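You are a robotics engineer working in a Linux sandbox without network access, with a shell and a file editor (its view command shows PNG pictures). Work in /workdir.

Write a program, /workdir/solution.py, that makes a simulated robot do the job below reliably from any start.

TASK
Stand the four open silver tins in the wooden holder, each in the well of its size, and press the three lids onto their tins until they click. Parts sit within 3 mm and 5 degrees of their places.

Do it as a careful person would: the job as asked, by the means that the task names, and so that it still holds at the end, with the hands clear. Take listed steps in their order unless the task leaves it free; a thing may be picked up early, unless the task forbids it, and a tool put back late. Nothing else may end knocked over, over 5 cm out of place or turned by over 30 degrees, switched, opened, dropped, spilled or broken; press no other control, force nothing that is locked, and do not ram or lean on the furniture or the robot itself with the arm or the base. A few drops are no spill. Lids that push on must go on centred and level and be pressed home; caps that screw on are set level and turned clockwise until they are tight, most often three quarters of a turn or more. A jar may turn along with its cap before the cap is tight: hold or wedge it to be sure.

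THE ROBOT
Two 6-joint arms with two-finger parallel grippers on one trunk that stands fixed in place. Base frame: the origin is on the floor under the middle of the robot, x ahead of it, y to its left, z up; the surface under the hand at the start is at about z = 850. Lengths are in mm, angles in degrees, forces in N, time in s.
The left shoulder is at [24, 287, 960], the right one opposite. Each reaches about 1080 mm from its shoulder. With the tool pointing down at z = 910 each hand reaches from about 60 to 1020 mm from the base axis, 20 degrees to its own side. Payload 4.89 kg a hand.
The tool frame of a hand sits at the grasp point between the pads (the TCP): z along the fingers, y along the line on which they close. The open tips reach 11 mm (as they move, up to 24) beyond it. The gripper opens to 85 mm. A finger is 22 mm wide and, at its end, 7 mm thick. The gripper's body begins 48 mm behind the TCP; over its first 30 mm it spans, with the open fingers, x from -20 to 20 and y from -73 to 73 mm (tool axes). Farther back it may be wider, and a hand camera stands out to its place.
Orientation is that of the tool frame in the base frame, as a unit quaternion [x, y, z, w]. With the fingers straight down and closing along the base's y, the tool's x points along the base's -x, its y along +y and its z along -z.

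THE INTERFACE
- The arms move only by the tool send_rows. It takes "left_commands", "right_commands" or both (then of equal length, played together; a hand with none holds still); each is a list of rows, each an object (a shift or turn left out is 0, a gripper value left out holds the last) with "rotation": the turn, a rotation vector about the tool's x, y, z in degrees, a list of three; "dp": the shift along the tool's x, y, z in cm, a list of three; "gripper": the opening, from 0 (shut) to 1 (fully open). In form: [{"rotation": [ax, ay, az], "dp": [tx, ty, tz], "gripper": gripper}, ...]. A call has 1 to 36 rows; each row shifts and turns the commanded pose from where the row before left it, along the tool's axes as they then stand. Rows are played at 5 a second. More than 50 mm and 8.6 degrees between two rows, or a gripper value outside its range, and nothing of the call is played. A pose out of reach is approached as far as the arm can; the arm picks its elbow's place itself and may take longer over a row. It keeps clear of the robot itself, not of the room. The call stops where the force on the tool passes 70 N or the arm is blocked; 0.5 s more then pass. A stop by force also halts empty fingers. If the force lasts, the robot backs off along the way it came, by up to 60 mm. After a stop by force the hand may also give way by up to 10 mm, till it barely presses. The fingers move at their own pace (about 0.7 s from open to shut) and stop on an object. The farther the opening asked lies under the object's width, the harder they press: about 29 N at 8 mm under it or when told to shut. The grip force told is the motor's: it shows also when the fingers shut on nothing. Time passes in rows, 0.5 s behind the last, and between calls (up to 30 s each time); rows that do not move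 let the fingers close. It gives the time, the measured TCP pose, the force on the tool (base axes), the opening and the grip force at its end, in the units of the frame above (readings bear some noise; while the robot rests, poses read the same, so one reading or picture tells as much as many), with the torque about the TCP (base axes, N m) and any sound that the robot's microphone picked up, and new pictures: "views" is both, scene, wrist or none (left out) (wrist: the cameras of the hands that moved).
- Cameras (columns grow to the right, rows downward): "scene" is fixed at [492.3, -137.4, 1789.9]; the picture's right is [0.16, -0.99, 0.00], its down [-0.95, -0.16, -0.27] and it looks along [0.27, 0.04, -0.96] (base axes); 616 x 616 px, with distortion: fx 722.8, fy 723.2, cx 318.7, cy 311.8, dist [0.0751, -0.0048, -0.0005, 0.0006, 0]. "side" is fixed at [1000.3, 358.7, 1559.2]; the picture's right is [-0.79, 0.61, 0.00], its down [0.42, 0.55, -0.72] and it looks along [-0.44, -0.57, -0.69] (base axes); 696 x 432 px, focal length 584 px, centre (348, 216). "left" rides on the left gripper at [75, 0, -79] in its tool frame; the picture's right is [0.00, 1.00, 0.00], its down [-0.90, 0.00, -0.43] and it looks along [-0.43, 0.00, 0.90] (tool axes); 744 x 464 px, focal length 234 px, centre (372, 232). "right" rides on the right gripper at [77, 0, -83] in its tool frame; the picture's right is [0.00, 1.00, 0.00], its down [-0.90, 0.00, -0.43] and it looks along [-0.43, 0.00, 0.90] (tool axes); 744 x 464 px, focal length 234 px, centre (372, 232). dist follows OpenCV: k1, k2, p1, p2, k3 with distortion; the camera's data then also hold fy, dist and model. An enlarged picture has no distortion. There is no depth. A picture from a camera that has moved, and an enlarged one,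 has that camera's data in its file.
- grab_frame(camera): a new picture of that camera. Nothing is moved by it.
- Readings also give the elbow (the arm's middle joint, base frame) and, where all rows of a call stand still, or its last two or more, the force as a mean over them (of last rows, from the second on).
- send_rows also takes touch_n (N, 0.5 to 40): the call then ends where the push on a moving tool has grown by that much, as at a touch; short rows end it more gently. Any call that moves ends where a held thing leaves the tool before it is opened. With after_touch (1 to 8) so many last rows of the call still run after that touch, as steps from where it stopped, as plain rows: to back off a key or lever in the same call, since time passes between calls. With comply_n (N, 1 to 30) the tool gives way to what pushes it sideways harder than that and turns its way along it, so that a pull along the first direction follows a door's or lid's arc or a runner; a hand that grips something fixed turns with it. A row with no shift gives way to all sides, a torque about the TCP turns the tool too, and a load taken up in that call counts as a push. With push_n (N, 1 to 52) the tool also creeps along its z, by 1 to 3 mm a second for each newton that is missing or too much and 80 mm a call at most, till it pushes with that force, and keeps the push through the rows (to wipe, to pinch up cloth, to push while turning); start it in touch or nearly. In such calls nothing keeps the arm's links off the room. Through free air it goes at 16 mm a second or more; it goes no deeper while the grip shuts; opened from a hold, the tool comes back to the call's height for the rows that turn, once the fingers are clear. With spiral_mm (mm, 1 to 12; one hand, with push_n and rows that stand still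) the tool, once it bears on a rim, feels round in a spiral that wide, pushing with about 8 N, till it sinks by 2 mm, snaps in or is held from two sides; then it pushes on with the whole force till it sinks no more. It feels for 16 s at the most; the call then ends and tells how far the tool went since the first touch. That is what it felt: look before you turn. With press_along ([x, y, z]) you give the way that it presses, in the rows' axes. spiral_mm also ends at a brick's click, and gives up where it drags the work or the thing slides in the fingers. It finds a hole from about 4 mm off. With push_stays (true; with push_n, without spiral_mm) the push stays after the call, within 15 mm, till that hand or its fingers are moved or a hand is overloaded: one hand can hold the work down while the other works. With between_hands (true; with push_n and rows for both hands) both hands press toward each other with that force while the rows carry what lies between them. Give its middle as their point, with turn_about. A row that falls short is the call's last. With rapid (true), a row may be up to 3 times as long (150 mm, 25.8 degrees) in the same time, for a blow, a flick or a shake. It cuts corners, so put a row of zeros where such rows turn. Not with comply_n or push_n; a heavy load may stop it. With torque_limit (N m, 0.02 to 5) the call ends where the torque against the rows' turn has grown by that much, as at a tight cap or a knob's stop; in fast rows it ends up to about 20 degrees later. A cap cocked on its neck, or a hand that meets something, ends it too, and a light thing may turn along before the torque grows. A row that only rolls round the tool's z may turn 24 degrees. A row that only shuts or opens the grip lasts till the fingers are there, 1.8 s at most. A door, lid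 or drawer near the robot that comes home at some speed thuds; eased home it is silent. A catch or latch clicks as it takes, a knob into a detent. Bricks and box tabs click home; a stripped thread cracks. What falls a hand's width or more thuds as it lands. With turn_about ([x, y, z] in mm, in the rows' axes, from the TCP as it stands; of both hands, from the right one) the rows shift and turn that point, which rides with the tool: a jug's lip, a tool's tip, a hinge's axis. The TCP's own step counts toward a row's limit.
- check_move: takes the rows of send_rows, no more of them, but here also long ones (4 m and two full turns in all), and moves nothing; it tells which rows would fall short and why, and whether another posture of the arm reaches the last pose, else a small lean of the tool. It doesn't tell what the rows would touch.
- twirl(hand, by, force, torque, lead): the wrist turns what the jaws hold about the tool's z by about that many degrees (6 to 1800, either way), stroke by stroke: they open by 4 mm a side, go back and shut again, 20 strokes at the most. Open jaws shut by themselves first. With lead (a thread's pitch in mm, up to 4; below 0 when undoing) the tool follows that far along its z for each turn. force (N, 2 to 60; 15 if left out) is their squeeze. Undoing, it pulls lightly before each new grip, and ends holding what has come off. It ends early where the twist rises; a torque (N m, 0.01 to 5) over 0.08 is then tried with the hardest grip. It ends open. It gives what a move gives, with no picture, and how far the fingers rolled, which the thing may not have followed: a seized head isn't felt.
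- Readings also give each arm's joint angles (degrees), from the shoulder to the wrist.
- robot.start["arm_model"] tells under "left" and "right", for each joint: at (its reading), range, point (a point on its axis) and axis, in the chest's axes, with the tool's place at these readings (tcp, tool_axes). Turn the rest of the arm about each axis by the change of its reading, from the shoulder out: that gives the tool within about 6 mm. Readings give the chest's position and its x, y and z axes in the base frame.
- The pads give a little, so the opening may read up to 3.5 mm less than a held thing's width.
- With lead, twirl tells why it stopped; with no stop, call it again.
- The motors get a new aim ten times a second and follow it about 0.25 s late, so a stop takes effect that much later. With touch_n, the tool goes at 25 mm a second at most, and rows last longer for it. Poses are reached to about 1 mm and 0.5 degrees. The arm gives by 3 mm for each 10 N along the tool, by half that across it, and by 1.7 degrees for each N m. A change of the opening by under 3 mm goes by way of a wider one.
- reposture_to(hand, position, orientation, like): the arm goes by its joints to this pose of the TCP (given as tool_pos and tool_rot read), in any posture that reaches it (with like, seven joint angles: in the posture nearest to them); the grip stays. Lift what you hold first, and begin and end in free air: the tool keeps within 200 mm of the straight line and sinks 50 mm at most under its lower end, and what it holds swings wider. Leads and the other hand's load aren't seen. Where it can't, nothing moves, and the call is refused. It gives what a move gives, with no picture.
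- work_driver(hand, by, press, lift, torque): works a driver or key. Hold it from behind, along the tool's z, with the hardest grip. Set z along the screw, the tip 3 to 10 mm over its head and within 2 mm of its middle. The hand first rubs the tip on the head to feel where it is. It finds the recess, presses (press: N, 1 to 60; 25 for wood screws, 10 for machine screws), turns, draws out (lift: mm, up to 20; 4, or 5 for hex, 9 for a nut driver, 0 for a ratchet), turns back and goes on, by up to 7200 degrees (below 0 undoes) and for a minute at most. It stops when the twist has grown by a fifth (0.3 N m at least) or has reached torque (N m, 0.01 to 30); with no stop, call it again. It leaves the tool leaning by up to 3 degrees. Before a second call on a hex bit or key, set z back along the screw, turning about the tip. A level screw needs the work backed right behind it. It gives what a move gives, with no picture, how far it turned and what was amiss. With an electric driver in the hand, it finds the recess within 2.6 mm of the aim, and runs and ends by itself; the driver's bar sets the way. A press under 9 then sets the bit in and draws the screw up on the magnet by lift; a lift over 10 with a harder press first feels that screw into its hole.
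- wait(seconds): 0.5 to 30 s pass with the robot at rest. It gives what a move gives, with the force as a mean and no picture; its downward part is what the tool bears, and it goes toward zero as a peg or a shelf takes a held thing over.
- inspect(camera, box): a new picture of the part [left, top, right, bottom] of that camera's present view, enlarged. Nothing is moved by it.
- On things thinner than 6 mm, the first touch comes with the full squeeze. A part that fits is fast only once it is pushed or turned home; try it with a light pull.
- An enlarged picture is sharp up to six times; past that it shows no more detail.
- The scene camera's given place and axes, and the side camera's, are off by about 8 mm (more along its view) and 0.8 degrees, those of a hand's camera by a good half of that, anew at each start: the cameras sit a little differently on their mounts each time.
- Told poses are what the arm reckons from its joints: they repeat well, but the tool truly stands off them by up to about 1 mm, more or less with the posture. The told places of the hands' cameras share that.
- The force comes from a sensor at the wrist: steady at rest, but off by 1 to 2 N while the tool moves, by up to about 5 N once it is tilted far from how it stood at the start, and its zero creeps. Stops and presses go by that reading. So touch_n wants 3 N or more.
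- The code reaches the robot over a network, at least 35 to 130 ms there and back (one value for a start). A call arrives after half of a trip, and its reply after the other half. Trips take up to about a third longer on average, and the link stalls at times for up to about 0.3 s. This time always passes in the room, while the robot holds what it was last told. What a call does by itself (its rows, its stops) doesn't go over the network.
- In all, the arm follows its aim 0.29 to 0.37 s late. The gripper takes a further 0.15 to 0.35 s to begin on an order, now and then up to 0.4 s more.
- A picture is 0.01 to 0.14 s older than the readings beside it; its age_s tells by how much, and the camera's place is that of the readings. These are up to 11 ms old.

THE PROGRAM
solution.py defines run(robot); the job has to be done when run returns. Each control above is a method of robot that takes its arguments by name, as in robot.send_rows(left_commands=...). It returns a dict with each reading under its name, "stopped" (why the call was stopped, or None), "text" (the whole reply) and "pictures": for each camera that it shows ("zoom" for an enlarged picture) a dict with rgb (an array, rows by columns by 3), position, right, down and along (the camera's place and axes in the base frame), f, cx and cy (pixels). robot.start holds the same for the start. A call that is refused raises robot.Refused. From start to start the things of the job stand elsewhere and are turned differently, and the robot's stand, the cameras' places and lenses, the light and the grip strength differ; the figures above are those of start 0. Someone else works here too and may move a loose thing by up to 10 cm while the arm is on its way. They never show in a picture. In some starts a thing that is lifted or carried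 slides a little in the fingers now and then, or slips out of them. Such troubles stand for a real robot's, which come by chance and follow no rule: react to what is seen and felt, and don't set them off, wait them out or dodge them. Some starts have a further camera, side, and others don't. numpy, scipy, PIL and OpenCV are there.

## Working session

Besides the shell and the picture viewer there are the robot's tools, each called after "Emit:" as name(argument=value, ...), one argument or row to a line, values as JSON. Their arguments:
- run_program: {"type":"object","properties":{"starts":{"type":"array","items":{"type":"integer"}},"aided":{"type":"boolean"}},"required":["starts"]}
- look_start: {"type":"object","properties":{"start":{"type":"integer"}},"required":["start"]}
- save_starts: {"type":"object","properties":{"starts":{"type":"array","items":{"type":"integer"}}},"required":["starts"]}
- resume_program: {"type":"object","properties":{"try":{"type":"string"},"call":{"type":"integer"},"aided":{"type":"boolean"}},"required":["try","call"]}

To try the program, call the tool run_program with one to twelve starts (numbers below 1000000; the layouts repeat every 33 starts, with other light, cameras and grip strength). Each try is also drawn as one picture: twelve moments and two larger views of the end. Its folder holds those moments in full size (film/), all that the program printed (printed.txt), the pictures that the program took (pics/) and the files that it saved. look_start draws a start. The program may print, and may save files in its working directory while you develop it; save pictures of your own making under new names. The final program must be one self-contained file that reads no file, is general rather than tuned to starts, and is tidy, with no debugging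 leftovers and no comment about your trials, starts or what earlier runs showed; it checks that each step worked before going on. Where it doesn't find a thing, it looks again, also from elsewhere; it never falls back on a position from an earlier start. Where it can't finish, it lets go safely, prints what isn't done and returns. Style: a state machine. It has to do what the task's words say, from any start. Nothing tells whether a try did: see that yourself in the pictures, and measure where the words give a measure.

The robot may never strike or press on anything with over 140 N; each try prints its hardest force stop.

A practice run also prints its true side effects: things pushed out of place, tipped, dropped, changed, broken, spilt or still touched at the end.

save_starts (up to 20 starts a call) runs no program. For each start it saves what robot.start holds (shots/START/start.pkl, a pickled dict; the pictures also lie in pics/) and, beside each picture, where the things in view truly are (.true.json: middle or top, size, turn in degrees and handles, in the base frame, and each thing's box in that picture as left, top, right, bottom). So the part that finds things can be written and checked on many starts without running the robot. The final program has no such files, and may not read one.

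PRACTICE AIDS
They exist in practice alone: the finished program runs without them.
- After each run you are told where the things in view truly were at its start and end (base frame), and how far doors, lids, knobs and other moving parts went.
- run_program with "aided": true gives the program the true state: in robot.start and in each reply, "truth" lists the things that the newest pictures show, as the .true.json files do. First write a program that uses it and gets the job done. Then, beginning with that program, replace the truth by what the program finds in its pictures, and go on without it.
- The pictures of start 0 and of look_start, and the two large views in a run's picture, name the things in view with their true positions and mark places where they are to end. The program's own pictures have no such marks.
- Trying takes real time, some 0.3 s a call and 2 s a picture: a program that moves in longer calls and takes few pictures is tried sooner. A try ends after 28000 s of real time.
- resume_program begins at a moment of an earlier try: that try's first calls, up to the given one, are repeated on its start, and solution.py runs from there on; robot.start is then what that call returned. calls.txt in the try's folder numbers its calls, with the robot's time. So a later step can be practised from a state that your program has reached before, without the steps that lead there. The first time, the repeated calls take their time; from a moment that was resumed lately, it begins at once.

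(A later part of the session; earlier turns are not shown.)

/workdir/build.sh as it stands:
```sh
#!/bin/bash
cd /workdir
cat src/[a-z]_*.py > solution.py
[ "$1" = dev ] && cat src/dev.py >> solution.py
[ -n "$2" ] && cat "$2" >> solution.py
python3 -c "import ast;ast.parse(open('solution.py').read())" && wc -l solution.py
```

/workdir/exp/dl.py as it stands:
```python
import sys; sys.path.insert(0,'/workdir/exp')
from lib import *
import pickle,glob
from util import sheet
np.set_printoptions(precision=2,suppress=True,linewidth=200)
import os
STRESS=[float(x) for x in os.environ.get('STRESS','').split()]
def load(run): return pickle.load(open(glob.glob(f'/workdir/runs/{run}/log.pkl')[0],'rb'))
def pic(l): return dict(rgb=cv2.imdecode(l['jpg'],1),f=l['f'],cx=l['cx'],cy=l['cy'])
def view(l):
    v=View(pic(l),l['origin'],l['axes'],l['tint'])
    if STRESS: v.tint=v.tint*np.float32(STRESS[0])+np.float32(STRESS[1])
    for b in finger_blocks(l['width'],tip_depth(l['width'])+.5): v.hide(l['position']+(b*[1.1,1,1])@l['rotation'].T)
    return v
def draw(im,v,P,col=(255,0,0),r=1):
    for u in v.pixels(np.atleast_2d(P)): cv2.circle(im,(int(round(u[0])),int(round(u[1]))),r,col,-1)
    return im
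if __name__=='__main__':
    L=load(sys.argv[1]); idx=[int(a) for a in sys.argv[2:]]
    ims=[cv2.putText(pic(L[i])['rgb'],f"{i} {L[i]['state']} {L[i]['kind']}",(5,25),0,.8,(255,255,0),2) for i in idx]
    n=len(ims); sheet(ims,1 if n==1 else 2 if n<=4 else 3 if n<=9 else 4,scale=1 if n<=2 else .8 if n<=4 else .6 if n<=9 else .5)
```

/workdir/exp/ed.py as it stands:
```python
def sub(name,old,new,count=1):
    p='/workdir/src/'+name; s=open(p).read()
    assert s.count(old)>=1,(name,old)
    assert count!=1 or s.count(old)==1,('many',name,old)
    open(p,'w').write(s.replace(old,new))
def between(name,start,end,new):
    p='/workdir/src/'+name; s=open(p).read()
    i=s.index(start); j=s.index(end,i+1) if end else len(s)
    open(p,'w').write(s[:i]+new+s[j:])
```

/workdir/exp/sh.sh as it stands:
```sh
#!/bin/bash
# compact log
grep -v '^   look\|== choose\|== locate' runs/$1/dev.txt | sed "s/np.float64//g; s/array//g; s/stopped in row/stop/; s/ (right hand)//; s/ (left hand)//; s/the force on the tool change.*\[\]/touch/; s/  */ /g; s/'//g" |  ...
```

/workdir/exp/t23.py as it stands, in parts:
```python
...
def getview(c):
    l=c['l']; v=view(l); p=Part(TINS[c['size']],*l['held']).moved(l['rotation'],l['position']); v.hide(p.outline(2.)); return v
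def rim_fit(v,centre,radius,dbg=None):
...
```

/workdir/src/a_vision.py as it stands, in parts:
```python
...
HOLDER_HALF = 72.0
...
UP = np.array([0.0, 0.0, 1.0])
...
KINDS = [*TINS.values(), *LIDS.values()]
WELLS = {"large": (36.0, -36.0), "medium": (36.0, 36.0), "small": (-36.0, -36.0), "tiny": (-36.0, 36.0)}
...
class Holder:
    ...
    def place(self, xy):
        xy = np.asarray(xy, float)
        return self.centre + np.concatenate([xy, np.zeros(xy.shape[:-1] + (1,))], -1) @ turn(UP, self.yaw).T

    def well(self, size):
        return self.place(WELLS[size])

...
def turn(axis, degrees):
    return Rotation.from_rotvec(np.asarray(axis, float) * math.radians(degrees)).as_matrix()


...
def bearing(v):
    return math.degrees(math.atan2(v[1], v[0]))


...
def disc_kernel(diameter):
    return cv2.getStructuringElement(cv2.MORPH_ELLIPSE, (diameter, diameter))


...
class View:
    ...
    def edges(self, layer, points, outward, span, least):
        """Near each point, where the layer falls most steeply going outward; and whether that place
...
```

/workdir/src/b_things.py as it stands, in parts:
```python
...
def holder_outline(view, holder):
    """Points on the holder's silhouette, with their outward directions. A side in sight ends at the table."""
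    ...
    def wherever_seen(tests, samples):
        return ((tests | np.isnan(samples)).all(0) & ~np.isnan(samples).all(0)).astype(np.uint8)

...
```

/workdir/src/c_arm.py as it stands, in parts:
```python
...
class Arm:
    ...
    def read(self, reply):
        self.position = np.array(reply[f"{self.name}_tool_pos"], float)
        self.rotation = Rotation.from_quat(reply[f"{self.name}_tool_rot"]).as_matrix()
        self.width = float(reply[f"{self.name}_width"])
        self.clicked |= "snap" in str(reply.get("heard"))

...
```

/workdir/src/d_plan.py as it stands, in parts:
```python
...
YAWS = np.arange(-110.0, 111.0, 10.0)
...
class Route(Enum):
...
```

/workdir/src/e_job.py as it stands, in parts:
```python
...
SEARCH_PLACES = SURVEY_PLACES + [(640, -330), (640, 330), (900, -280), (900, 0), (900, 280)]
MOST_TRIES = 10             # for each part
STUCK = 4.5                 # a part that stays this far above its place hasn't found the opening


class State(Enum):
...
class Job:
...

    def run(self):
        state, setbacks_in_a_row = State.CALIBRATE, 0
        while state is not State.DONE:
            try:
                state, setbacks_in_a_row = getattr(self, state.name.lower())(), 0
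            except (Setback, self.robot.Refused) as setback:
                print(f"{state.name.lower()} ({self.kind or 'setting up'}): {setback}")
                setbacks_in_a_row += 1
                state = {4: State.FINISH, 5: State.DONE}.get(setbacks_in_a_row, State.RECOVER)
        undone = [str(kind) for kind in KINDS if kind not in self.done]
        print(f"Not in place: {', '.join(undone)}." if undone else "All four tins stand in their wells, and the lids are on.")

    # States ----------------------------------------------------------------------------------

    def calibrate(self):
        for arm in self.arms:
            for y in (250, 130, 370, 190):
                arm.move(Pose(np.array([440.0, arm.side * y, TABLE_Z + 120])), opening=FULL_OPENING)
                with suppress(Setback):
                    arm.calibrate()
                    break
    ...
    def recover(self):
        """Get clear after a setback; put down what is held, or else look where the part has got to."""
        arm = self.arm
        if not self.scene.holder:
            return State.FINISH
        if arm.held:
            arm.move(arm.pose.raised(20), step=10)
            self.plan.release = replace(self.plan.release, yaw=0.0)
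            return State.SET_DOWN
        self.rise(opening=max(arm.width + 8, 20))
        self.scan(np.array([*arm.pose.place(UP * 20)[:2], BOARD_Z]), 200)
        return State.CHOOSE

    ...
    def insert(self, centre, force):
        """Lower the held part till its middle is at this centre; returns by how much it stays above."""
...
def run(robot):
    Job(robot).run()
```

```bash
cd /workdir && cat > exp/t24.py <<'E'
from t23 import *
def fit2(views,holder,spans,w=1.0,fs=(.2,.1)):
    d=0.
    for span in spans:
        found,outward=[],[]
        for view in views:
            points,normals=holder_outline(view,holder)
            edge,seen,good=view.edges(-view.tint,points+d*normals,normals,span,0.012)
            found.append(edge[good]); outward.append(normals[good])
        found,outward=np.vstack(found),np.vstack(outward)
        def misses(ch):
            n=outward@turn(UP,ch[2]).T
            return np.concatenate([np.sum((found-holder.centre-[*ch[:2],0.])*n,axis=1)-HOLDER_HALF-ch[3],.3*ch[:3],[w*ch[3]]])
        fit=least_squares(misses,np.array([0,0,0,d]),loss='cauchy',f_scale=fs[0]+fs[1]*span)
        holder=Holder(holder.centre+[*fit.x[:2],0.],holder.yaw+fit.x[2]); d=fit.x[3]
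    return holder,d,np.mean(np.abs(fit.fun[:-4])<.7)
V=[getview(c) for c in C]
for w,fs in((100,(.2,.1)),(1,(.2,.1)),(1,(.2,.3)),(.5,(.5,.3))):
  E=[]
  for c,v in zip(C,V):
    h0=Holder(*c['h']); w0=h0.well(c['size']); R=c['l']['rotation']; T=turn(UP,bearing(R[:,1])-90)
    h,d,sh=fit2([v],h0,(6.,2.5),w,fs); w1=h.place(np.array(WELLS[c['size']])*(1+d/72))
    row=np.r_[((c['ver']-w1)@T)[:2],((c['end']-w1)@T)[:2],((w1-w0)@T)[:2],d,sh,c['firm']]; E.append(row)
    if w==1 and fs[1]==.3 and (c['firm'] or np.linalg.norm(row[4:6])>.8): print(c['run'],c['i'],c['size'],'ver',row[:2],'end',row[2:4],'moved',row[4:6],'d %.1f sh %.2f'%(d,sh),'F' if c['firm'] else '','S' if c['spiral'] else '')
  E=np.array(E); ok=E[:,-1]==0
  print(w,fs,'mean',E[ok].mean(0),'\n   sd',E[ok].std(0))
E
python3 exp/t24.py
```

```text
100 (0.2, 0.1) mean [-0.03 -0.26  0.02 -0.05 -0.02  0.04  0.    0.75  0.  ] 
   sd [0.55 0.49 0.45 0.37 0.13 0.22 0.   0.11 0.  ]
1 (0.2, 0.1) mean [-0.56 -0.25 -0.52 -0.04  0.52  0.03  0.53  0.9   0.  ] 
   sd [0.86 0.81 0.78 0.7  0.7  0.7  0.46 0.07 0.  ]
010_start1 16 large ver [0.76 0.69] end [0.24 0.73] moved [-0.9  -0.76] d 0.7 sh 1.00  
010_start10 13 large ver [-1.55  0.94] end [-1.4  1.3] moved [ 1.07 -0.93] d 0.6 sh 1.00  
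010_start11 18 large ver [-1.71  1.3 ] end [-1.79  1.13] moved [ 1.75 -1.05] d 0.8 sh 0.97  
010_start14 16 large ver [-0.48  1.08] end [-0.42  0.97] moved [ 0.25 -0.79] d 0.7 sh 1.00  
010_start14 23 medium ver [-0.88 -0.73] end [-0.88 -0.33] moved [0.65 0.5 ] d 0.4 sh 1.00  
010_start15 37 large ver [-0.51  0.67] end [-0.48  0.78] moved [ 0.94 -1.25] d 0.7 sh 1.00  
010_start15 61 tiny ver [-0.83 -0.85] end [-0.98 -0.91] moved [0.74 1.11] d 0.9 sh 1.00  
010_start2 13 large ver [0.32 0.58] end [-0.32  0.69] moved [ 0.8  -0.98] d 0.6 sh 0.98  
010_start2 45 tiny ver [-0.91 -0.82] end [-0.64 -0.68] moved [0.72 0.55] d 0.5 sh 0.86  
010_start3 13 large ver [0.86 0.68] end [1.21 1.04] moved [-1.75 -1.47] d 1.0 sh 1.00 F S
010_start3 20 medium ver [ 0.33 -1.15] end [-0.18 -0.39] moved [0.89 0.33] d 0.7 sh 0.89  
010_start3 34 tiny ver [ 1.31 -1.1 ] end [ 0.81 -0.66] moved [-0.49  0.79] d 0.4 sh 0.95  
010_start5 13 large ver [-1.56  0.3 ] end [-1.32  0.56] moved [ 0.85 -0.49] d 0.5 sh 1.00  
010_start5 23 medium ver [0.64 0.16] end [-0.06 -0.27] moved [-0.31  0.8 ] d 0.8 sh 0.96 F 
010_start7 13 large ver [-1.4  -0.08] end [-1.79  0.11] moved [ 1.55 -0.08] d 1.0 sh 0.93  
010_start7 27 small ver [-2.46  1.73] end [-2.08  1.28] moved [ 2.  -1.4] d -1.5 sh 0.81  
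013_start12 13 large ver [-1.02  1.73] end [-1.11  1.78] moved [ 1.   -1.82] d 1.0 sh 0.98  
013_start12 30 medium ver [-0.94 -1.09] end [-1.19 -0.8 ] moved [1.41 0.23] d 1.0 sh 0.87  
013_start12 40 small ver [-6.31  0.58] end [-5.96  1.28] moved [ 5.44 -1.31] d 0.9 sh 0.89  
013_start12 54 tiny ver [-0.26 -0.25] end [0.04 0.11] moved [ 0.05 -0.21] d 0.1 sh 0.83 F 
013_start16 16 large ver [-0.93  0.08] end [-0.73  0.34] moved [ 0.65 -0.5 ] d 0.6 sh 0.95  
013_start16 23 medium ver [-1.35 -1.61] end [-0.74 -0.72] moved [0.86 0.43] d 0.6 sh 0.87  
013_start18 13 large ver [-1.01  0.97] end [-0.88  0.82] moved [ 0.85 -0.58] d 0.6 sh 0.98  
013_start18 32 small ver [-1.04  0.57] end [-0.83  1.07] moved [ 0.45 -0.84] d 0.6 sh 0.97  
013_start19 16 large ver [-1.9  0.9] end [-1.58  1.14] moved [ 1.75 -1.24] d 1.0 sh 1.00  
013_start19 30 small ver [-1.12  1.55] end [-0.34  1.67] moved [ 0.83 -1.35] d 1.0 sh 1.00 F S
013_start19 48 tiny ver [-1.58  0.38] end [-2.42  0.3 ] moved [-0.05  1.49] d 0.8 sh 0.82 F S
013_start20 16 large ver [-1.12  0.9 ] end [-0.78  0.61] moved [ 0.86 -0.78] d 0.7 sh 0.85  
013_start20 30 small ver [ 0.29 -0.56] end [-0.36 -0.69] moved [0.57 0.73] d -1.1 sh 0.36  
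013_start21 16 large ver [-0.77  0.47] end [-0.8   0.77] moved [ 1.25 -0.77] d 0.8 sh 0.93  
013_start21 23 medium ver [-0.53 -1.18] end [ 0.09 -0.94] moved [0.62 0.89] d 0.5 sh 0.67  
013_start23 13 large ver [-0.35  1.2 ] end [-0.3   1.44] moved [ 1.17 -2.06] d 1.1 sh 0.92  
013_start23 34 tiny ver [-0.81 -1.21] end [-0.62 -0.97] moved [1.5  1.33] d 1.2 sh 0.96  
013_start24 13 large ver [-3.21  0.25] end [-2.66  0.62] moved [ 2.96 -0.21] d 1.9 sh 0.94  
013_start24 20 medium ver [-0.11  2.33] end [0.37 2.07] moved [ 0.91 -1.84] d 1.4 sh 1.00 F S
013_start24 27 small ver [-1.12 -1.13] end [-0.96 -1.17] moved [0.65 0.8 ] d 0.9 sh 0.74  
013_start24 34 tiny ver [-0.95 -1.63] end [-0.45 -1.25] moved [1.16 1.65] d 1.3 sh 0.92  
013_start42 13 large ver [-1.2   0.17] end [-0.71  0.72] moved [ 1.1  -0.14] d 0.9 sh 0.91  
013_start42 56 tiny ver [-0.03 -0.17] end [-0.13 -0.13] moved [-0.22  1.04] d 0.3 sh 0.57  
013_start42 66 medium ver [-0.6  -1.24] end [-0.73 -0.33] moved [0.65 0.67] d 0.6 sh 0.96  
013_start46 16 large ver [-0.8   0.57] end [-0.17  0.18] moved [ 0.63 -0.69] d 0.5 sh 0.91  
013_start46 23 medium ver [0.5  2.19] end [-1.35  1.47] moved [ 0.13 -0.47] d 0.4 sh 0.96 F S
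013_start46 30 small ver [-5.03  3.41] end [-4.74  3.66] moved [ 4.81 -2.88] d 0.2 sh 0.98  
013_start50 13 large ver [1.28 1.29] end [1.55 1.35] moved [-1.38 -1.56] d 0.8 sh 0.90  
013_start50 20 medium ver [-1.51 -0.4 ] end [-1.67 -0.15] moved [0.92 0.35] d 0.5 sh 0.87  
013_start50 27 small ver [0.04 0.36] end [-0.17  0.23] moved [ 0.49 -0.73] d 0.6 sh 0.98  
013_start50 39 tiny ver [ 0.12 -0.41] end [-0.67 -0.47] moved [0.01 1.25] d 0.7 sh 0.86 F S
013_start8 13 large ver [-2.44 -0.62] end [-1.92 -0.11] moved [ 1.58 -0.18] d 1.2 sh 0.98  
016_start0 18 large ver [-2.06  0.57] end [-2.18  0.38] moved [ 2.45 -0.08] d 1.7 sh 0.94  
016_start0 25 medium ver [-2.13  0.05] end [-2.28  0.09] moved [2.27 0.27] d 1.5 sh 0.90  
016_start12 13 large ver [-1.17  1.29] end [-0.98  1.4 ] moved [ 1.14 -1.93] d 1.1 sh 0.98  
016_start12 20 medium ver [-0.63  2.13] end [-0.67  1.95] moved [-0.14 -1.17] d 1.0 sh 1.00 F S
016_start12 30 small ver [-1.07 -0.86] end [ 0.88 -0.96] moved [0.33 0.61] d 0.6 sh 0.85 F 
016_start25 13 large ver [-0.82  1.23] end [-0.68  1.49] moved [ 1.21 -1.75] d 1.1 sh 1.00  
016_start25 20 medium ver [-0.68 -0.6 ] end [-0.44 -0.03] moved [0.66 0.46] d 0.6 sh 0.98  
016_start25 34 tiny ver [-5.52  1.29] end [-5.11  1.36] moved [ 5.58 -1.35] d 1.0 sh 0.91 F 
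016_start26 13 large ver [-2.68  0.47] end [-2.6  0.6] moved [ 2.01 -0.09] d 1.2 sh 1.00  
016_start26 32 small ver [-3.12  1.68] end [-3.33  1.42] moved [ 2.82 -1.7 ] d -1.4 sh 0.72  
016_start27 13 large ver [-1.1   0.17] end [-1.61 -0.01] moved [ 2.01 -0.21] d 1.2 sh 1.00  
016_start27 20 medium ver [-2.07 -0.14] end [-2.19 -0.31] moved [1.76 0.46] d 1.0 sh 0.96  
016_start27 39 tiny ver [-0.51 -0.99] end [-0.31 -0.91] moved [0.63 0.81] d 0.7 sh 0.80  
016_start28 13 large ver [-2.59  0.19] end [-2.61  0.34] moved [ 1.31 -0.24] d 0.9 sh 0.98  
016_start28 20 medium ver [-0.69 -0.97] end [-0.59 -0.4 ] moved [0.73 0.62] d 0.6 sh 1.00  
016_start28 34 tiny ver [-1.   -1.37] end [-0.67 -1.33] moved [0.67 0.9 ] d 0.7 sh 0.98  
016_start30 20 medium ver [ 0.14 -1.54] end [-0.17 -0.59] moved [0.69 0.67] d 0.7 sh 0.98  
016_start31 13 large ver [-1.58  1.48] end [-1.7   1.69] moved [ 1.73 -3.82] d 2.1 sh 0.92 F S
016_start31 20 medium ver [-1.17 -1.3 ] end [-1.49 -0.83] moved [1.26 0.67] d 1.0 sh 0.89  
016_start31 27 small ver [-6.06 -0.53] end [-6.19 -0.28] moved [-0.19 -3.13] d -0.5 sh 0.36 F S
016_start31 39 tiny ver [-2.94 -1.24] end [-2.47 -1.06] moved [2.39 1.98] d 2.0 sh 0.95  
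016_start42 13 large ver [-0.36 -0.26] end [-0.46  0.1 ] moved [ 0.79 -0.25] d 0.6 sh 0.91  
016_start42 25 medium ver [-2.56  1.04] end [-2.82  0.3 ] moved [0.26 0.06] d 0.2 sh 0.87 F S
016_start42 46 tiny ver [ 0.49 -1.12] end [ 0.6  -0.99] moved [-0.32  1.  ] d 0.1 sh 0.63  
016_start9 13 large ver [-1.73  0.24] end [-1.22  0.11] moved [ 1.18 -0.26] d 1.0 sh 0.96  
016_start9 26 medium ver [ 0.24 -1.44] end [-0.61 -0.26] moved [0.84 0.78] d 0.8 sh 0.88  
016_start9 45 tiny ver [-0.07 -0.08] end [-0.  -0.1] moved [ 0.05 -0.3 ] d 0.3 sh 0.84 F 
1 (0.2, 0.3) mean [-0.65 -0.18 -0.61  0.03  0.6  -0.04  0.46  0.9   0.  ] 
   sd [1.1  0.88 1.02 0.76 0.93 0.75 0.52 0.11 0.  ]
0.5 (0.5, 0.3) mean [-0.7  -0.15 -0.65  0.07  0.65 -0.08  0.44  0.89  0.  ] 
   sd [1.11 0.94 1.03 0.83 0.95 0.8  0.58 0.12 0.  ]
```

```bash
cd /workdir && cat > exp/t25.py <<'E'
from t23 import *
def fit2(views,holder,spans,near,reach,bias,fs=(.2,.1)):
    for span in spans:
        found,outward=[],[]
        for view in views:
            points,normals=holder_outline(view,holder)
            edge,seen,good=view.edges(-view.tint,points+bias*normals,normals,span,0.012)
            found.append(edge[good]); outward.append(normals[good])
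        found,outward=np.vstack(found),np.vstack(outward)
        wt=1/(1+(np.linalg.norm((found-near)[:,:2],axis=1)/reach)**2)
        wt/=wt.max()
        f=fs[0]+fs[1]*span
        def misses(ch):
            n=outward@turn(UP,ch[2]).T
            r=np.sum((found-holder.centre-[*ch[:2],0.])*n,axis=1)-HOLDER_HALF-bias
            return np.concatenate([wt*r,.3*ch[:3]])
        fit=least_squares(misses,np.zeros(3),loss='cauchy',f_scale=f)
        holder=Holder(holder.centre+[*fit.x[:2],0.],holder.yaw+fit.x[2])
    return holder
V=[getview(c) for c in C]
rng=np.random.default_rng(0); N=rng.normal(0,1,(len(C),3))*[1.5,1.5,.3]
good=np.array([not c['spiral'] for c in C])
for reach,bias,mode in((1e4,0,'w'),(1e4,.3,'w'),(1e4,.6,'w'),(50,0,'w'),(50,.3,'w'),(50,.6,'w'),(20,0,'w'),(20,.3,'w'),(20,.6,'w'),(50,.3,'c'),(80,.3,'c')):
  E=[]
  for c,v,n in zip(C,V,N):
    h0=Holder(*c['h']); w0=h0.well(c['size']); R=c['l']['rotation']; T=turn(UP,bearing(R[:,1])-90)
    h=fit2([v],Holder(h0.centre+[*n[:2],0],h0.yaw+n[2]),(6.,2.5),w0 if mode=='w' else v.origin,reach,bias); w1=h.well(c['size'])
    row=np.r_[((c['ver']-w1)@T)[:2],((c['end']-w1)@T)[:2],((w1-w0)@T)[:2],c['firm']]; E.append(row)
  E=np.array(E); m=E[good]
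  print(reach,bias,mode,'mean',m[:,:4].mean(0),'sd',m[:,:4].std(0),'>1.3:',(np.linalg.norm(m[:,2:4],axis=1)>1.3).sum(),'spiral |ver|',np.linalg.norm(E[~good,:2],axis=1).round(1).tolist())
E
python3 exp/t25.py
```

```text
10000.0 0 w mean [-0.07 -0.23 -0.01 -0.03] sd [0.62 0.55 0.52 0.45] >1.3: 5 spiral |ver| [1.1, 0.4, 2.5, 3.7, 1.8, 0.8, 1.3, 2.4, 5.0, 2.5]
10000.0 0.3 w mean [-0.33 -0.25 -0.27 -0.05] sd [0.58 0.57 0.47 0.46] >1.3: 5 spiral |ver| [0.2, 0.9, 2.4, 3.4, 2.2, 0.4, 1.5, 1.9, 5.4, 2.9]
10000.0 0.6 w mean [-0.62 -0.3  -0.56 -0.1 ] sd [0.66 0.62 0.56 0.53] >1.3: 18 spiral |ver| [0.7, 1.5, 2.3, 3.1, 2.4, 0.3, 2.3, 1.6, 5.7, 3.1]
50 0 w mean [-0.38 -0.21 -0.32 -0.01] sd [0.93 0.96 0.88 0.85] >1.3: 33 spiral |ver| [0.8, 2.1, 1.6, 1.6, 1.6, 1.1, 1.6, 2.0, 5.0, 2.3]
50 0.3 w mean [-0.61 -0.21 -0.56 -0.01] sd [0.99 0.84 0.92 0.75] >1.3: 28 spiral |ver| [0.8, 2.0, 1.7, 1.6, 1.9, 0.8, 1.6, 1.6, 5.3, 2.0]
50 0.6 w mean [-0.8  -0.21 -0.74 -0.01] sd [0.93 0.66 0.85 0.61] >1.3: 32 spiral |ver| [0.9, 1.9, 2.0, 1.6, 2.1, 0.6, 1.7, 1.3, 5.7, 1.6]
20 0 w mean [-0.54 -0.2  -0.49 -0.  ] sd [1.13 1.08 1.08 0.96] >1.3: 41 spiral |ver| [0.9, 2.2, 1.6, 1.6, 1.5, 1.1, 1.7, 2.0, 10.5, 2.3]
20 0.3 w mean [-0.76 -0.14 -0.7   0.06] sd [1.19 0.92 1.12 0.82] >1.3: 33 spiral |ver| [0.8, 2.0, 1.7, 1.7, 1.8, 0.8, 1.6, 1.7, 10.8, 1.9]
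20 0.6 w mean [-0.85 -0.16 -0.79  0.04] sd [1.04 0.75 0.97 0.71] >1.3: 34 spiral |ver| [0.9, 1.9, 2.0, 1.7, 2.0, 0.6, 1.6, 1.5, 5.7, 1.5]
50 0.3 c mean [-0.55 -0.12 -0.49  0.09] sd [1.02 0.76 0.94 0.66] >1.3: 21 spiral |ver| [0.5, 1.6, 1.7, 3.3, 2.6, 0.7, 2.2, 1.5, 5.4, 2.9]
80 0.3 c mean [-0.43 -0.18 -0.38  0.03] sd [0.78 0.67 0.7  0.57] >1.3: 14 spiral |ver| [0.4, 1.5, 1.7, 3.3, 2.5, 0.6, 1.9, 1.5, 5.4, 2.9]
```

```bash
cd /workdir && for r in 010_start3 013_start19 013_start24 013_start46 013_start50 016_start12 016_start42; do echo $r; exp/sh.sh $r | grep -B3 spiral | grep -v '^--' | cut -c1-150; done
```

```text
010_start3
 holder (([776.1, 145.3, 872. ]), (0.83))
 call 39 left {touch_n: 4.0} [813.1, 109.1, 903.6] F [-0.9, -0.2, -0.1] w 52.7 stop 8: touch
 call 40 left {touch_n: 9} [812.7, 109.1, 902.7] F [-0.7, -0.5, 0.9] w 52.7 stop 7: touch
 call 41 left {push_n: 8, spiral_mm: 4} [813.0, 109.2, 896.2] F [-0.5, -0.6, 0.9] w 52.7 stop 3: it sank and bears again, or is [[0.1, 0.2, -6.6]]
013_start19
 holder (([825.4, 196.8, 872. ]), (-0.08))
 call 97 left {touch_n: 4.0} [790.0, 160.5, 905.3] F [0.7, 0.3, 0.9] w 32.8 stop 9: touch
 call 98 left {touch_n: 9} [790.4, 160.1, 905.1] F [-0.1, -1.4, 1.4] w 32.8 stop 7: touch
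 call 99 left {push_n: 8, spiral_mm: 4} [790.3, 161.0, 897.9] F [0.4, -0.1, 1.9] w 32.8 stop 3: it sank and bears again, or is [[0.1, 0.9, -7.0]]
 holder (([826.1, 194.4, 872. ]), (-0.38))
 call 162 left {touch_n: 4.0} [791.6, 231.0, 903.0] F [0.2, 0.3, 1.3] w 26.0 stop 7: touch
 call 163 left {touch_n: 9} [791.7, 231.0, 903.1] F [0.0, -0.4, 2.1] w 26.0 stop 7: touch
 call 164 left {push_n: 8, spiral_mm: 4} [789.0, 232.5, 896.2] F [0.2, -0.2, 0.7] w 26.0 stop 3: it sank and bears again, or is [[-2.7, 1.5, -6.6]]
013_start24
 holder (([774.1, -3.9, 872. ]), (0.17))
 call 58 right {touch_n: 4.0} [810.5, 32.5, 904.4] F [-0.1, 0.0, 0.6] w 40.0 stop 8: touch
 call 59 right {touch_n: 9} [810.4, 32.2, 904.1] F [0.4, -0.8, 0.7] w 40.0 stop 7: touch
 call 60 right {push_n: 8, spiral_mm: 4} [810.4, 33.1, 896.8] F [-0.1, -0.1, 1.1] w 40.0 stop 3: it sank and bears again, or i [[0.0, 1.2, -7.1]]
013_start46
 holder (([873.8, 145.5, 872. ]), (-0.35))
 call 79 left {touch_n: 4.0} [914.8, 186.3, 906.0] F [-0.8, -0.7, 0.5] w 39.5 stop 5: touch
 call 80 left {touch_n: 9} [914.7, 184.9, 903.2] F [-1.3, -3.5, 1.5] w 39.5 stop 10: touch
 call 81 left {push_n: 8, spiral_mm: 4} [913.7, 185.5, 897.9] F [-0.2, -0.3, 0.8] w 39.5 stop 3: it sank and bears again, or is [[-1.1, 0.3, -5.4]]
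013_start50
 holder (([825.8, 194.5, 872. ]), (0.05))
 call 128 left {touch_n: 4.0} [791.3, 230.5, 905.4] F [-1.1, -0.2, 1.4] w 26.2 stop 6: touch
 call 129 left {touch_n: 9} [790.7, 230.6, 904.3] F [-0.8, -0.2, 0.5] w 26.2 stop 8: touch
 call 130 left {push_n: 8, spiral_mm: 4} [790.6, 231.3, 896.7] F [-1.5, 0.1, 1.3] w 25.9 stop 3: it sank and bears again, or is [[-0.3, 0.9, -7.5]]
016_start12
 holder (([874.9, -3.7, 872. ]), (0.41))
 call 63 right {touch_n: 4.0} [909.8, 31.4, 906.4] F [0.0, -0.5, 0.5] w 39.7 stop 9: touch
 call 64 right {touch_n: 9} [909.7, 31.4, 906.3] F [0.8, -1.4, 1.3] w 39.7 stop 7: touch
 call 65 right {push_n: 8, spiral_mm: 4} [908.3, 32.2, 898.7] F [0.1, -0.5, 1.6] w 39.7 stop 3: it sank and bears again, or i [[-0.9, 0.6, -7.6]]
016_start42
 holder (([872.6, 45.4, 872. ]), (-0.75))
 call 82 right {touch_n: 4.0} [907.1, 79.9, 906.7] F [0.1, 0.5, 1.0] w 40.3 stop 9: touch
 call 83 right {touch_n: 9} [906.8, 79.1, 905.8] F [-0.2, 0.5, 0.7] w 40.3 stop 9: touch
 call 84 right {push_n: 8, spiral_mm: 4} [905.1, 78.2, 898.4] F [0.5, 0.7, 1.6] w 40.0 stop 3: it sank and bears again, or i [[-1.7, -0.9, -7.1]]
```

```bash
cd /workdir && python3 - <<'E'
s=open('exp/t25.py').read()
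s=s[:s.index('for reach,bias,mode')]+'''
print([(c['run'],c['size']) for c in C if c['spiral']])
for bias,fs in((0,(.2,.1)),(0,(.6,.1)),(0,(1.2,.1)),(0,(2,.1)),(.3,(1.2,.1)),(-.2,(1.2,.1))):
  E=[]
  for c,v,n in zip(C,V,N):
    h0=Holder(*c['h']); w0=h0.well(c['size']); R=c['l']['rotation']; T=turn(UP,bearing(R[:,1])-90)
    h=fit2([v],Holder(h0.centre+[*n[:2],0],h0.yaw+n[2]),(6.,2.5),w0,1e4,bias,fs); w1=h.well(c['size'])
    row=np.r_[((c['ver']-w1)@T)[:2],((c['end']-w1)@T)[:2],((w1-w0)@T)[:2],c['firm']]; E.append(row)
  E=np.array(E); m=E[good]
  print(bias,fs,'mean',m[:,:4].mean(0),'sd',m[:,:4].std(0),'>1.3:',(np.linalg.norm(m[:,2:4],axis=1)>1.3).sum(),'spiral |end|',np.linalg.norm(E[~good,2:4],axis=1).round(1).tolist())
'''
open('exp/t26.py','w').write(s)
E
python3 exp/t26.py
```

```text
[('010_start3', 'large'), ('013_start19', 'small'), ('013_start19', 'tiny'), ('013_start24', 'medium'), ('013_start46', 'medium'), ('013_start50', 'tiny'), ('016_start12', 'medium'), ('016_start31', 'large'), ('016_start31', 'small'), ('016_start42', 'medium')]
0 (0.2, 0.1) mean [-0.07 -0.23 -0.01 -0.03] sd [0.62 0.55 0.52 0.45] >1.3: 5 spiral |end| [0.6, 0.6, 3.0, 3.9, 1.6, 1.0, 1.2, 2.1, 5.1, 2.6]
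0 (0.6, 0.1) mean [-0.06 -0.24  0.   -0.04] sd [0.57 0.53 0.48 0.43] >1.3: 5 spiral |end| [0.3, 0.7, 3.1, 3.6, 1.7, 0.9, 1.3, 1.8, 5.2, 2.6]
0 (1.2, 0.1) mean [-0.09 -0.27 -0.03 -0.07] sd [0.59 0.54 0.51 0.47] >1.3: 5 spiral |end| [0.1, 0.9, 3.0, 3.1, 1.8, 0.8, 2.1, 1.5, 5.3, 2.6]
0 (2, 0.1) mean [-0.18 -0.28 -0.12 -0.07] sd [0.72 0.59 0.65 0.53] >1.3: 9 spiral |end| [0.3, 1.0, 2.9, 2.7, 1.8, 0.9, 2.2, 1.2, 5.4, 2.6]
0.3 (1.2, 0.1) mean [-0.34 -0.28 -0.28 -0.08] sd [0.61 0.59 0.53 0.52] >1.3: 10 spiral |end| [0.7, 1.0, 2.9, 2.8, 1.8, 0.9, 2.2, 1.1, 5.6, 2.6]
-0.2 (1.2, 0.1) mean [-0.06 -0.19 -0.    0.02] sd [0.89 0.57 0.78 0.5 ] >1.3: 9 spiral |end| [0.7, 0.8, 3.0, 3.4, 1.7, 0.9, 1.9, 1.6, 5.0, 2.6]
```

```bash
cd /workdir && awk 'length>120 {print FILENAME": "FNR": "length": "$0}' src/[a-z]_*.py; python3 -m pyflakes --version 2>/dev/null; python3 -m flake8 --version 2>/dev/null; cat exp/ed.py
```

```text
src/b_things.py: 194: 122:     red = cv2.dilate(cv2.morphologyEx(wherever_seen(knobs < -0.6, knobs), cv2.MORPH_OPEN, disc_kernel(5)), disc_kernel(7))
src/d_plan.py: 100: 121:         """The places where a part may be, the likeliest first: where it was recognised, then where it may lie tipped."""
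src/d_plan.py: 173: 125:         yield (Route.TO_OTHER_HAND, tilt, tilt, [-50], YAWS, 0.0) if tilt else (Route.TO_GOAL, tilt, tilt, slight, YAWS, 0.0)
src/e_job.py: 57: 126:         print(f"Not in place: {', '.join(undone)}." if undone else "All four tins stand in their wells, and the lids are on.")
def sub(name,old,new,count=1):
    p='/workdir/src/'+name; s=open(p).read()
    assert s.count(old)>=1,(name,old)
    assert count!=1 or s.count(old)==1,('many',name,old)
    open(p,'w').write(s.replace(old,new))
def between(name,start,end,new):
    p='/workdir/src/'+name; s=open(p).read()
    i=s.index(start); j=s.index(end,i+1) if end else len(s)
    open(p,'w').write(s[:i]+new+s[j:])
```

```bash
cd /workdir && python3 - <<'E'
import sys; sys.path.insert(0,'exp')
from ed import *
sub('b_things.py','''    red = cv2.dilate(cv2.morphologyEx(wherever_seen(knobs < -0.6, knobs), cv2.MORPH_OPEN, disc_kernel(5)), disc_kernel(7))
''','''    red = cv2.morphologyEx(wherever_seen(knobs < -0.6, knobs), cv2.MORPH_OPEN, disc_kernel(5))
    red = cv2.dilate(red, disc_kernel(7))
''')
sub('d_plan.py','''"""The places where a part may be, the likeliest first: where it was recognised, then where it may lie tipped."""''',
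 '''"""The places where a part may be: where it was recognised, then where it may lie tipped."""''')
sub('d_plan.py','''        yield (Route.TO_OTHER_HAND, tilt, tilt, [-50], YAWS, 0.0) if tilt else (Route.TO_GOAL, tilt, tilt, slight, YAWS, 0.0)
''','''        route, leans = (Route.TO_OTHER_HAND, [-50]) if tilt else (Route.TO_GOAL, slight)
        yield route, tilt, tilt, leans, YAWS, 0.0
''')
between('e_job.py','    def run(self):','    # States ---','''    def run(self):
        state, setbacks = State.CALIBRATE, 0
        while state is not State.DONE:
            try:
                state = getattr(self, state.name.lower())()
            except (Setback, self.robot.Refused) as setback:
                print(f"{state.name.lower()} ({self.kind or 'setting up'}): {setback}")
                setbacks += 1
                state = {MOST_SETBACKS: State.FINISH, MOST_SETBACKS + 1: State.DONE}.get(setbacks, State.RECOVER)
        undone = ", ".join(str(kind) for kind in KINDS if kind not in self.done)
        print(f"Not in place: {undone}." if undone else "All four tins stand in their wells, and the lids are on.")

''')
sub('e_job.py','''MOST_TRIES = 10             # for each part
''','''MOST_TRIES = 10             # for each part
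MOST_SETBACKS = 40          # in all
''')
sub('e_job.py','''        if not self.scene.holder:
            return State.FINISH
        if arm.held:''','''        if not self.scene.holder:
            return State.CALIBRATE
        if arm.held:''')
E
./build.sh dev
```

```text
1528 solution.py
```

Emit:
run_program(
  starts=[99,100,101,102,103,104,105,106,107,110,113,118],
)

```text
start 99: the program ran to its end; ended at 408 s after 253 calls; force stops 0; side effects: none; picture: runs/017_start99/film.png
truly, at the start (base frame, mm): tiny silver tin middle [720.0, -321.0, 866.0], turned -80.0 degrees; small silver tin middle [909.0, -203.0, 873.0], turned -95.0 degrees; silver disc tin middle [806.0, -187.0, 871.0], turned 37.0 degrees; large silver tin middle [869.0, -288.0, 874.0], turned -28.0 degrees; tiny silver lid middle [740.0, -105.0, 855.0], turned -90.0 degrees; small silver lid middle [743.0, -39.0, 855.0], turned -75.0 degrees; large silver lid middle [746.0, 45.0, 855.0], turned -108.0 degrees; pick-up magnet middle [740.0, 120.0, 872.0], turned -90.0 degrees; kitchen scale tare button middle [764.0, 195.0, 869.0], slid to -0.0 (shut 0.0, open 2.0); glass bowl middle [768.0, -410.0, 890.0], turned -95.0 degrees; small binder clip jaw middle [767.0, -415.0, 874.0], turned to -0.0 degrees (shut 0.0, open 38.0); small binder clip lever middle [771.0, -420.0, 879.0], turned to -0.0 degrees (shut 0.0, open 160.0); kitchen scale middle [850.0, 250.0, 859.0], turned -90.0 degrees; small binder clip lever middle [782.0, -421.0, 872.0], turned to -0.0 degrees (shut 0.0, open 160.0); small binder clip jaw middle [786.0, -425.0, 879.0], turned to -0.0 degrees (shut 0.0, open 38.0); wooden disc holder middle [875.0, -5.0, 861.0], turned -90.0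 degrees
truly, at the end (base frame, mm): tiny silver tin middle [840.0, 32.0, 874.0], turned -39.0 degrees; small silver tin middle [839.0, -40.0, 874.0], turned -143.0 degrees; silver disc tin middle [910.0, 33.0, 873.0], turned 68.0 degrees; large silver tin middle [912.0, -39.0, 876.0], turned -8.0 degrees; tiny silver lid middle [840.0, 32.0, 881.0], turned -50.0 degrees; small silver lid middle [839.0, -40.0, 881.0], turned -165.0 degrees; large silver lid middle [912.0, -39.0, 884.0], turned -115.0 degrees; cell tester spring contact middle [736.0, 455.0, 869.0], slid to -0.0 (shut 0.0, open 1.0); glass bowl middle [768.0, -410.0, 890.0], turned -95.0 degrees; small binder clip jaw middle [767.0, -415.0, 874.0], turned to -0.0 degrees (shut 0.0, open 38.0); small binder clip lever middle [771.0, -420.0, 879.0], turned to -0.0 degrees (shut 0.0, open 160.0); aa battery middle [737.0, 550.0, 857.0], turned -82.0 degrees; cell tester middle [769.0, 425.0, 862.0], turned -90.0 degrees; small binder clip lever middle [782.0, -421.0, 872.0], turned to -0.0 degrees (shut 0.0, open 160.0); small binder clip jaw middle [786.0, -425.0, 879.0], turned to -0.0 degrees (shut 0.0, open 38.0); cell tester test button middle [790.0, 394.0, 876.0], slid to -0.0 (shut 0.0, open 5.0)
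truly, parts that move: kitchen scale tare button slides from 0 (shut) to 2 (open) mm: -0 at the start, -0 to -0 on the way, -0 at the end; small binder clip jaw turns from 0 (shut) to 38 (open) degrees: -0 at the start, -0 to -0 on the way, -0 at the end; small binder clip lever turns from 0 (shut) to 160 (open) degrees: -0 at the start, -0 to -0 on the way, -0 at the end; small binder clip lever turns from 0 (shut) to 160 (open) degrees: -0 at the start, -0 to -0 on the way, -0 at the end; small binder clip jaw turns from 0 (shut) to 38 (open) degrees: -0 at the start, -0 to -0 on the way, -0 at the end; cell tester spring contact slides from 0 (shut) to 1 (open) mm: -0 at the start, -0 to -0 on the way, -0 at the end; cell tester test button slides from 0 (shut) to 5 (open) mm: -0 at the start, -0 to -0 on the way, -0 at the end; small binder clip jaw turns from 0 (shut) to 38 (open) degrees: -0 at the start, -0 to -0 on the way, -0 at the end
pick (tiny tin): the tiny tin isn't where it was expected
All four tins stand in their wells, and the lids are on. t 408.3

start 100: the program ran to its end; ended at 493 s after 295 calls; force stops 0; side effects: none; picture: runs/017_start100/film.png
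truly, at the start (base frame, mm): tiny silver tin middle [786.0, -108.0, 873.0], turned -91.0 degrees; small silver tin middle [927.0, -87.0, 873.0], turned -107.0 degrees; silver disc tin middle [837.0, -128.0, 871.0], turned -90.0 degrees; large silver tin middle [894.0, -248.0, 874.0], turned 97.0 degrees; tiny silver lid middle [740.0, -5.0, 855.0], turned -90.0 degrees; small silver lid middle [727.0, 43.0, 855.0], turned 5.0 degrees; large silver lid middle [754.0, 117.0, 855.0], turned -85.0 degrees; pick-up magnet middle [740.0, 220.0, 872.0], turned -90.0 degrees; kitchen scale tare button middle [764.0, 295.0, 869.0], slid to -0.0 (shut 0.0, open 2.0); glass bowl middle [799.0, -334.0, 890.0], turned -90.0 degrees; small binder clip jaw middle [798.0, -339.0, 874.0], turned to -0.0 degrees (shut 0.0, open 38.0); small binder clip lever middle [802.0, -344.0, 879.0], turned to -0.0 degrees (shut 0.0, open 160.0); small binder clip middle [798.0, -339.0, 872.0], turned -109.0 degrees; small binder clip lever middle [802.0, -344.0, 876.0], turned to -0.0 degrees (shut 0.0, open 160.0); small binder clip jaw middle [819.0, -348.0, 879.0], turned to -0.0 degrees (shut 0.0, open 38.0); small binder clip middle [819.0, -348.0, 877.0], turned 77.0 degrees
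truly, at the end (base frame, mm): tiny silver tin middle [840.0, 131.0, 874.0], turned -70.0 degrees; small silver tin middle [840.0, 58.0, 874.0], turned -97.0 degrees; silver disc tin middle [911.0, 131.0, 873.0], turned -118.0 degrees; large silver tin middle [910.0, 59.0, 876.0], turned 117.0 degrees; tiny silver lid middle [840.0, 131.0, 881.0], turned 136.0 degrees; small silver lid middle [840.0, 58.0, 881.0], turned 5.0 degrees; large silver lid middle [910.0, 59.0, 884.0], turned -85.0 degrees; kitchen scale tare button middle [764.0, 295.0, 869.0], slid to -0.0 (shut 0.0, open 2.0); cell tester middle [769.0, 525.0, 862.0], turned -90.0 degrees; cell tester test button middle [790.0, 494.0, 876.0], slid to -0.0 (shut 0.0, open 5.0); glass bowl middle [799.0, -334.0, 890.0], turned -90.0 degrees; pick-up magnet middle [740.0, 220.0, 872.0], turned -90.0 degrees; small binder clip jaw middle [798.0, -339.0, 874.0], turned to -0.0 degrees (shut 0.0, open 38.0); small binder clip lever middle [802.0, -344.0, 879.0], turned to -0.0 degrees (shut 0.0, open 160.0)
truly, parts that move: kitchen scale tare button slides from 0 (shut) to 2 (open) mm: -0 at the start, -0 to -0 on the way, -0 at the end; small binder clip jaw turns from 0 (shut) to 38 (open) degrees: -0 at the start, -0 to -0 on the way, -0 at the end; small binder clip lever turns from 0 (shut) to 160 (open) degrees: -0 at the start, -0 to -0 on the way, -0 at the end; small binder clip lever turns from 0 (shut) to 160 (open) degrees: -0 at the start, -0 to -0 on the way, -0 at the end; small binder clip jaw turns from 0 (shut) to 38 (open) degrees: -0 at the start, -0 to -0 on the way, -0 at the end; cell tester test button slides from 0 (shut) to 5 (open) mm: -0 at the start, -0 to -0 on the way, -0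 at the end; small binder clip lever turns from 0 (shut) to 160 (open) degrees: -0 at the start, -0 to -0 on the way, -0 at the end; small binder clip lever turns from 0 (shut) to 160 (open) degrees: -0 at the start, -0 to -0 on the way, -0 at the end
cap (tiny lid): it slipped out of the fingers
turn_over (tiny lid): the fingers met something on the way down
set_down (tiny lid): it slipped out of the fingers
All four tins stand in their wells, and the lids are on. t 493.1

start 101: the program ran to its end; ended at 384 s after 230 calls; force stops 0; side effects: none; picture: runs/017_start101/film.png
truly, at the start (base frame, mm): tiny silver tin middle [661.0, -203.0, 873.0], turned 136.0 degrees; small silver tin middle [818.0, -132.0, 873.0], turned -140.0 degrees; silver disc tin middle [735.0, -117.0, 871.0], turned -14.0 degrees; large silver tin middle [787.0, -201.0, 874.0], turned 0.0 degrees; tiny silver lid middle [641.0, 23.0, 855.0], turned -165.0 degrees; small silver lid middle [651.0, 80.0, 855.0], turned -85.0 degrees; large silver lid middle [655.0, 148.0, 855.0], turned -98.0 degrees; pick-up magnet middle [640.0, 220.0, 872.0], turned -90.0 degrees; kitchen scale tare button middle [664.0, 295.0, 869.0], slid to -0.0 (shut 0.0, open 2.0); glass bowl middle [680.0, -327.0, 890.0], turned -89.0 degrees; small binder clip lever middle [684.0, -337.0, 879.0], turned to -0.0 degrees (shut 0.0, open 160.0); small binder clip jaw middle [679.0, -332.0, 874.0], turned to -0.0 degrees (shut 0.0, open 38.0); small binder clip lever middle [684.0, -337.0, 876.0], turned to -0.0 degrees (shut 0.0, open 160.0); small binder clip middle [679.0, -332.0, 872.0], turned -108.0 degrees; small binder clip jaw middle [700.0, -341.0, 879.0], turned to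 -0.0 degrees (shut 0.0, open 38.0); small binder clip middle [700.0, -341.0, 877.0], turned 78.0 degrees
truly, at the end (base frame, mm): tiny silver tin middle [740.0, 130.0, 874.0], turned 156.0 degrees; small silver tin middle [740.0, 59.0, 874.0], turned -119.0 degrees; silver disc tin middle [811.0, 132.0, 873.0], turned -35.0 degrees; large silver tin middle [811.0, 59.0, 876.0], turned 10.0 degrees; tiny silver lid middle [740.0, 130.0, 881.0], turned 156.0 degrees; small silver lid middle [740.0, 59.0, 881.0], turned -72.0 degrees; large silver lid middle [811.0, 59.0, 884.0], turned -57.0 degrees; glass bowl middle [680.0, -327.0, 890.0], turned -89.0 degrees; cell tester test button middle [690.0, 494.0, 876.0], slid to -0.0 (shut 0.0, open 5.0); small binder clip lever middle [684.0, -337.0, 879.0], turned to -0.0 degrees (shut 0.0, open 160.0); cell tester middle [669.0, 525.0, 862.0], turned -90.0 degrees; small binder clip jaw middle [679.0, -332.0, 874.0], turned to -0.0 degrees (shut 0.0, open 38.0); small binder clip lever middle [684.0, -337.0, 876.0], turned to -0.0 degrees (shut 0.0, open 160.0); small binder clip middle [679.0, -332.0, 872.0], turned -108.0 degrees; kitchen scale tare button middle [664.0, 295.0, 869.0], slid to -0.0 (shut 0.0, open 2.0); small binder clip jaw middle [700.0, -341.0, 879.0], turned to -0.0 degrees (shut 0.0, open 38.0)
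truly, parts that move: kitchen scale tare button slides from 0 (shut) to 2 (open) mm: -0 at the start, -0 to -0 on the way, -0 at the end; small binder clip lever turns from 0 (shut) to 160 (open) degrees: -0 at the start, -0 to -0 on the way, -0 at the end; small binder clip jaw turns from 0 (shut) to 38 (open) degrees: -0 at the start, -0 to -0 on the way, -0 at the end; small binder clip lever turns from 0 (shut) to 160 (open) degrees: -0 at the start, -0 to -0 on the way, -0 at the end; small binder clip jaw turns from 0 (shut) to 38 (open) degrees: -0 at the start, -0 to -0 on the way, -0 at the end; small binder clip jaw turns from 0 (shut) to 38 (open) degrees: -0 at the start, -0 to -0 on the way, -0 at the end; cell tester test button slides from 0 (shut) to 5 (open) mm: -0 at the start, -0 to -0 on the way, -0 at the end; bend of the ribbon cable turns from -80 (shut) to 80 (open) degrees: 0 at the start, 0 to 0 on the way, 0 at the end
pick (small lid): the fingers hold something 0 mm wide
All four tins stand in their wells, and the lids are on. t 383.8

start 102: the program ran to its end; ended at 372 s after 212 calls; force stops 0; side effects: none; picture: runs/017_start102/film.png
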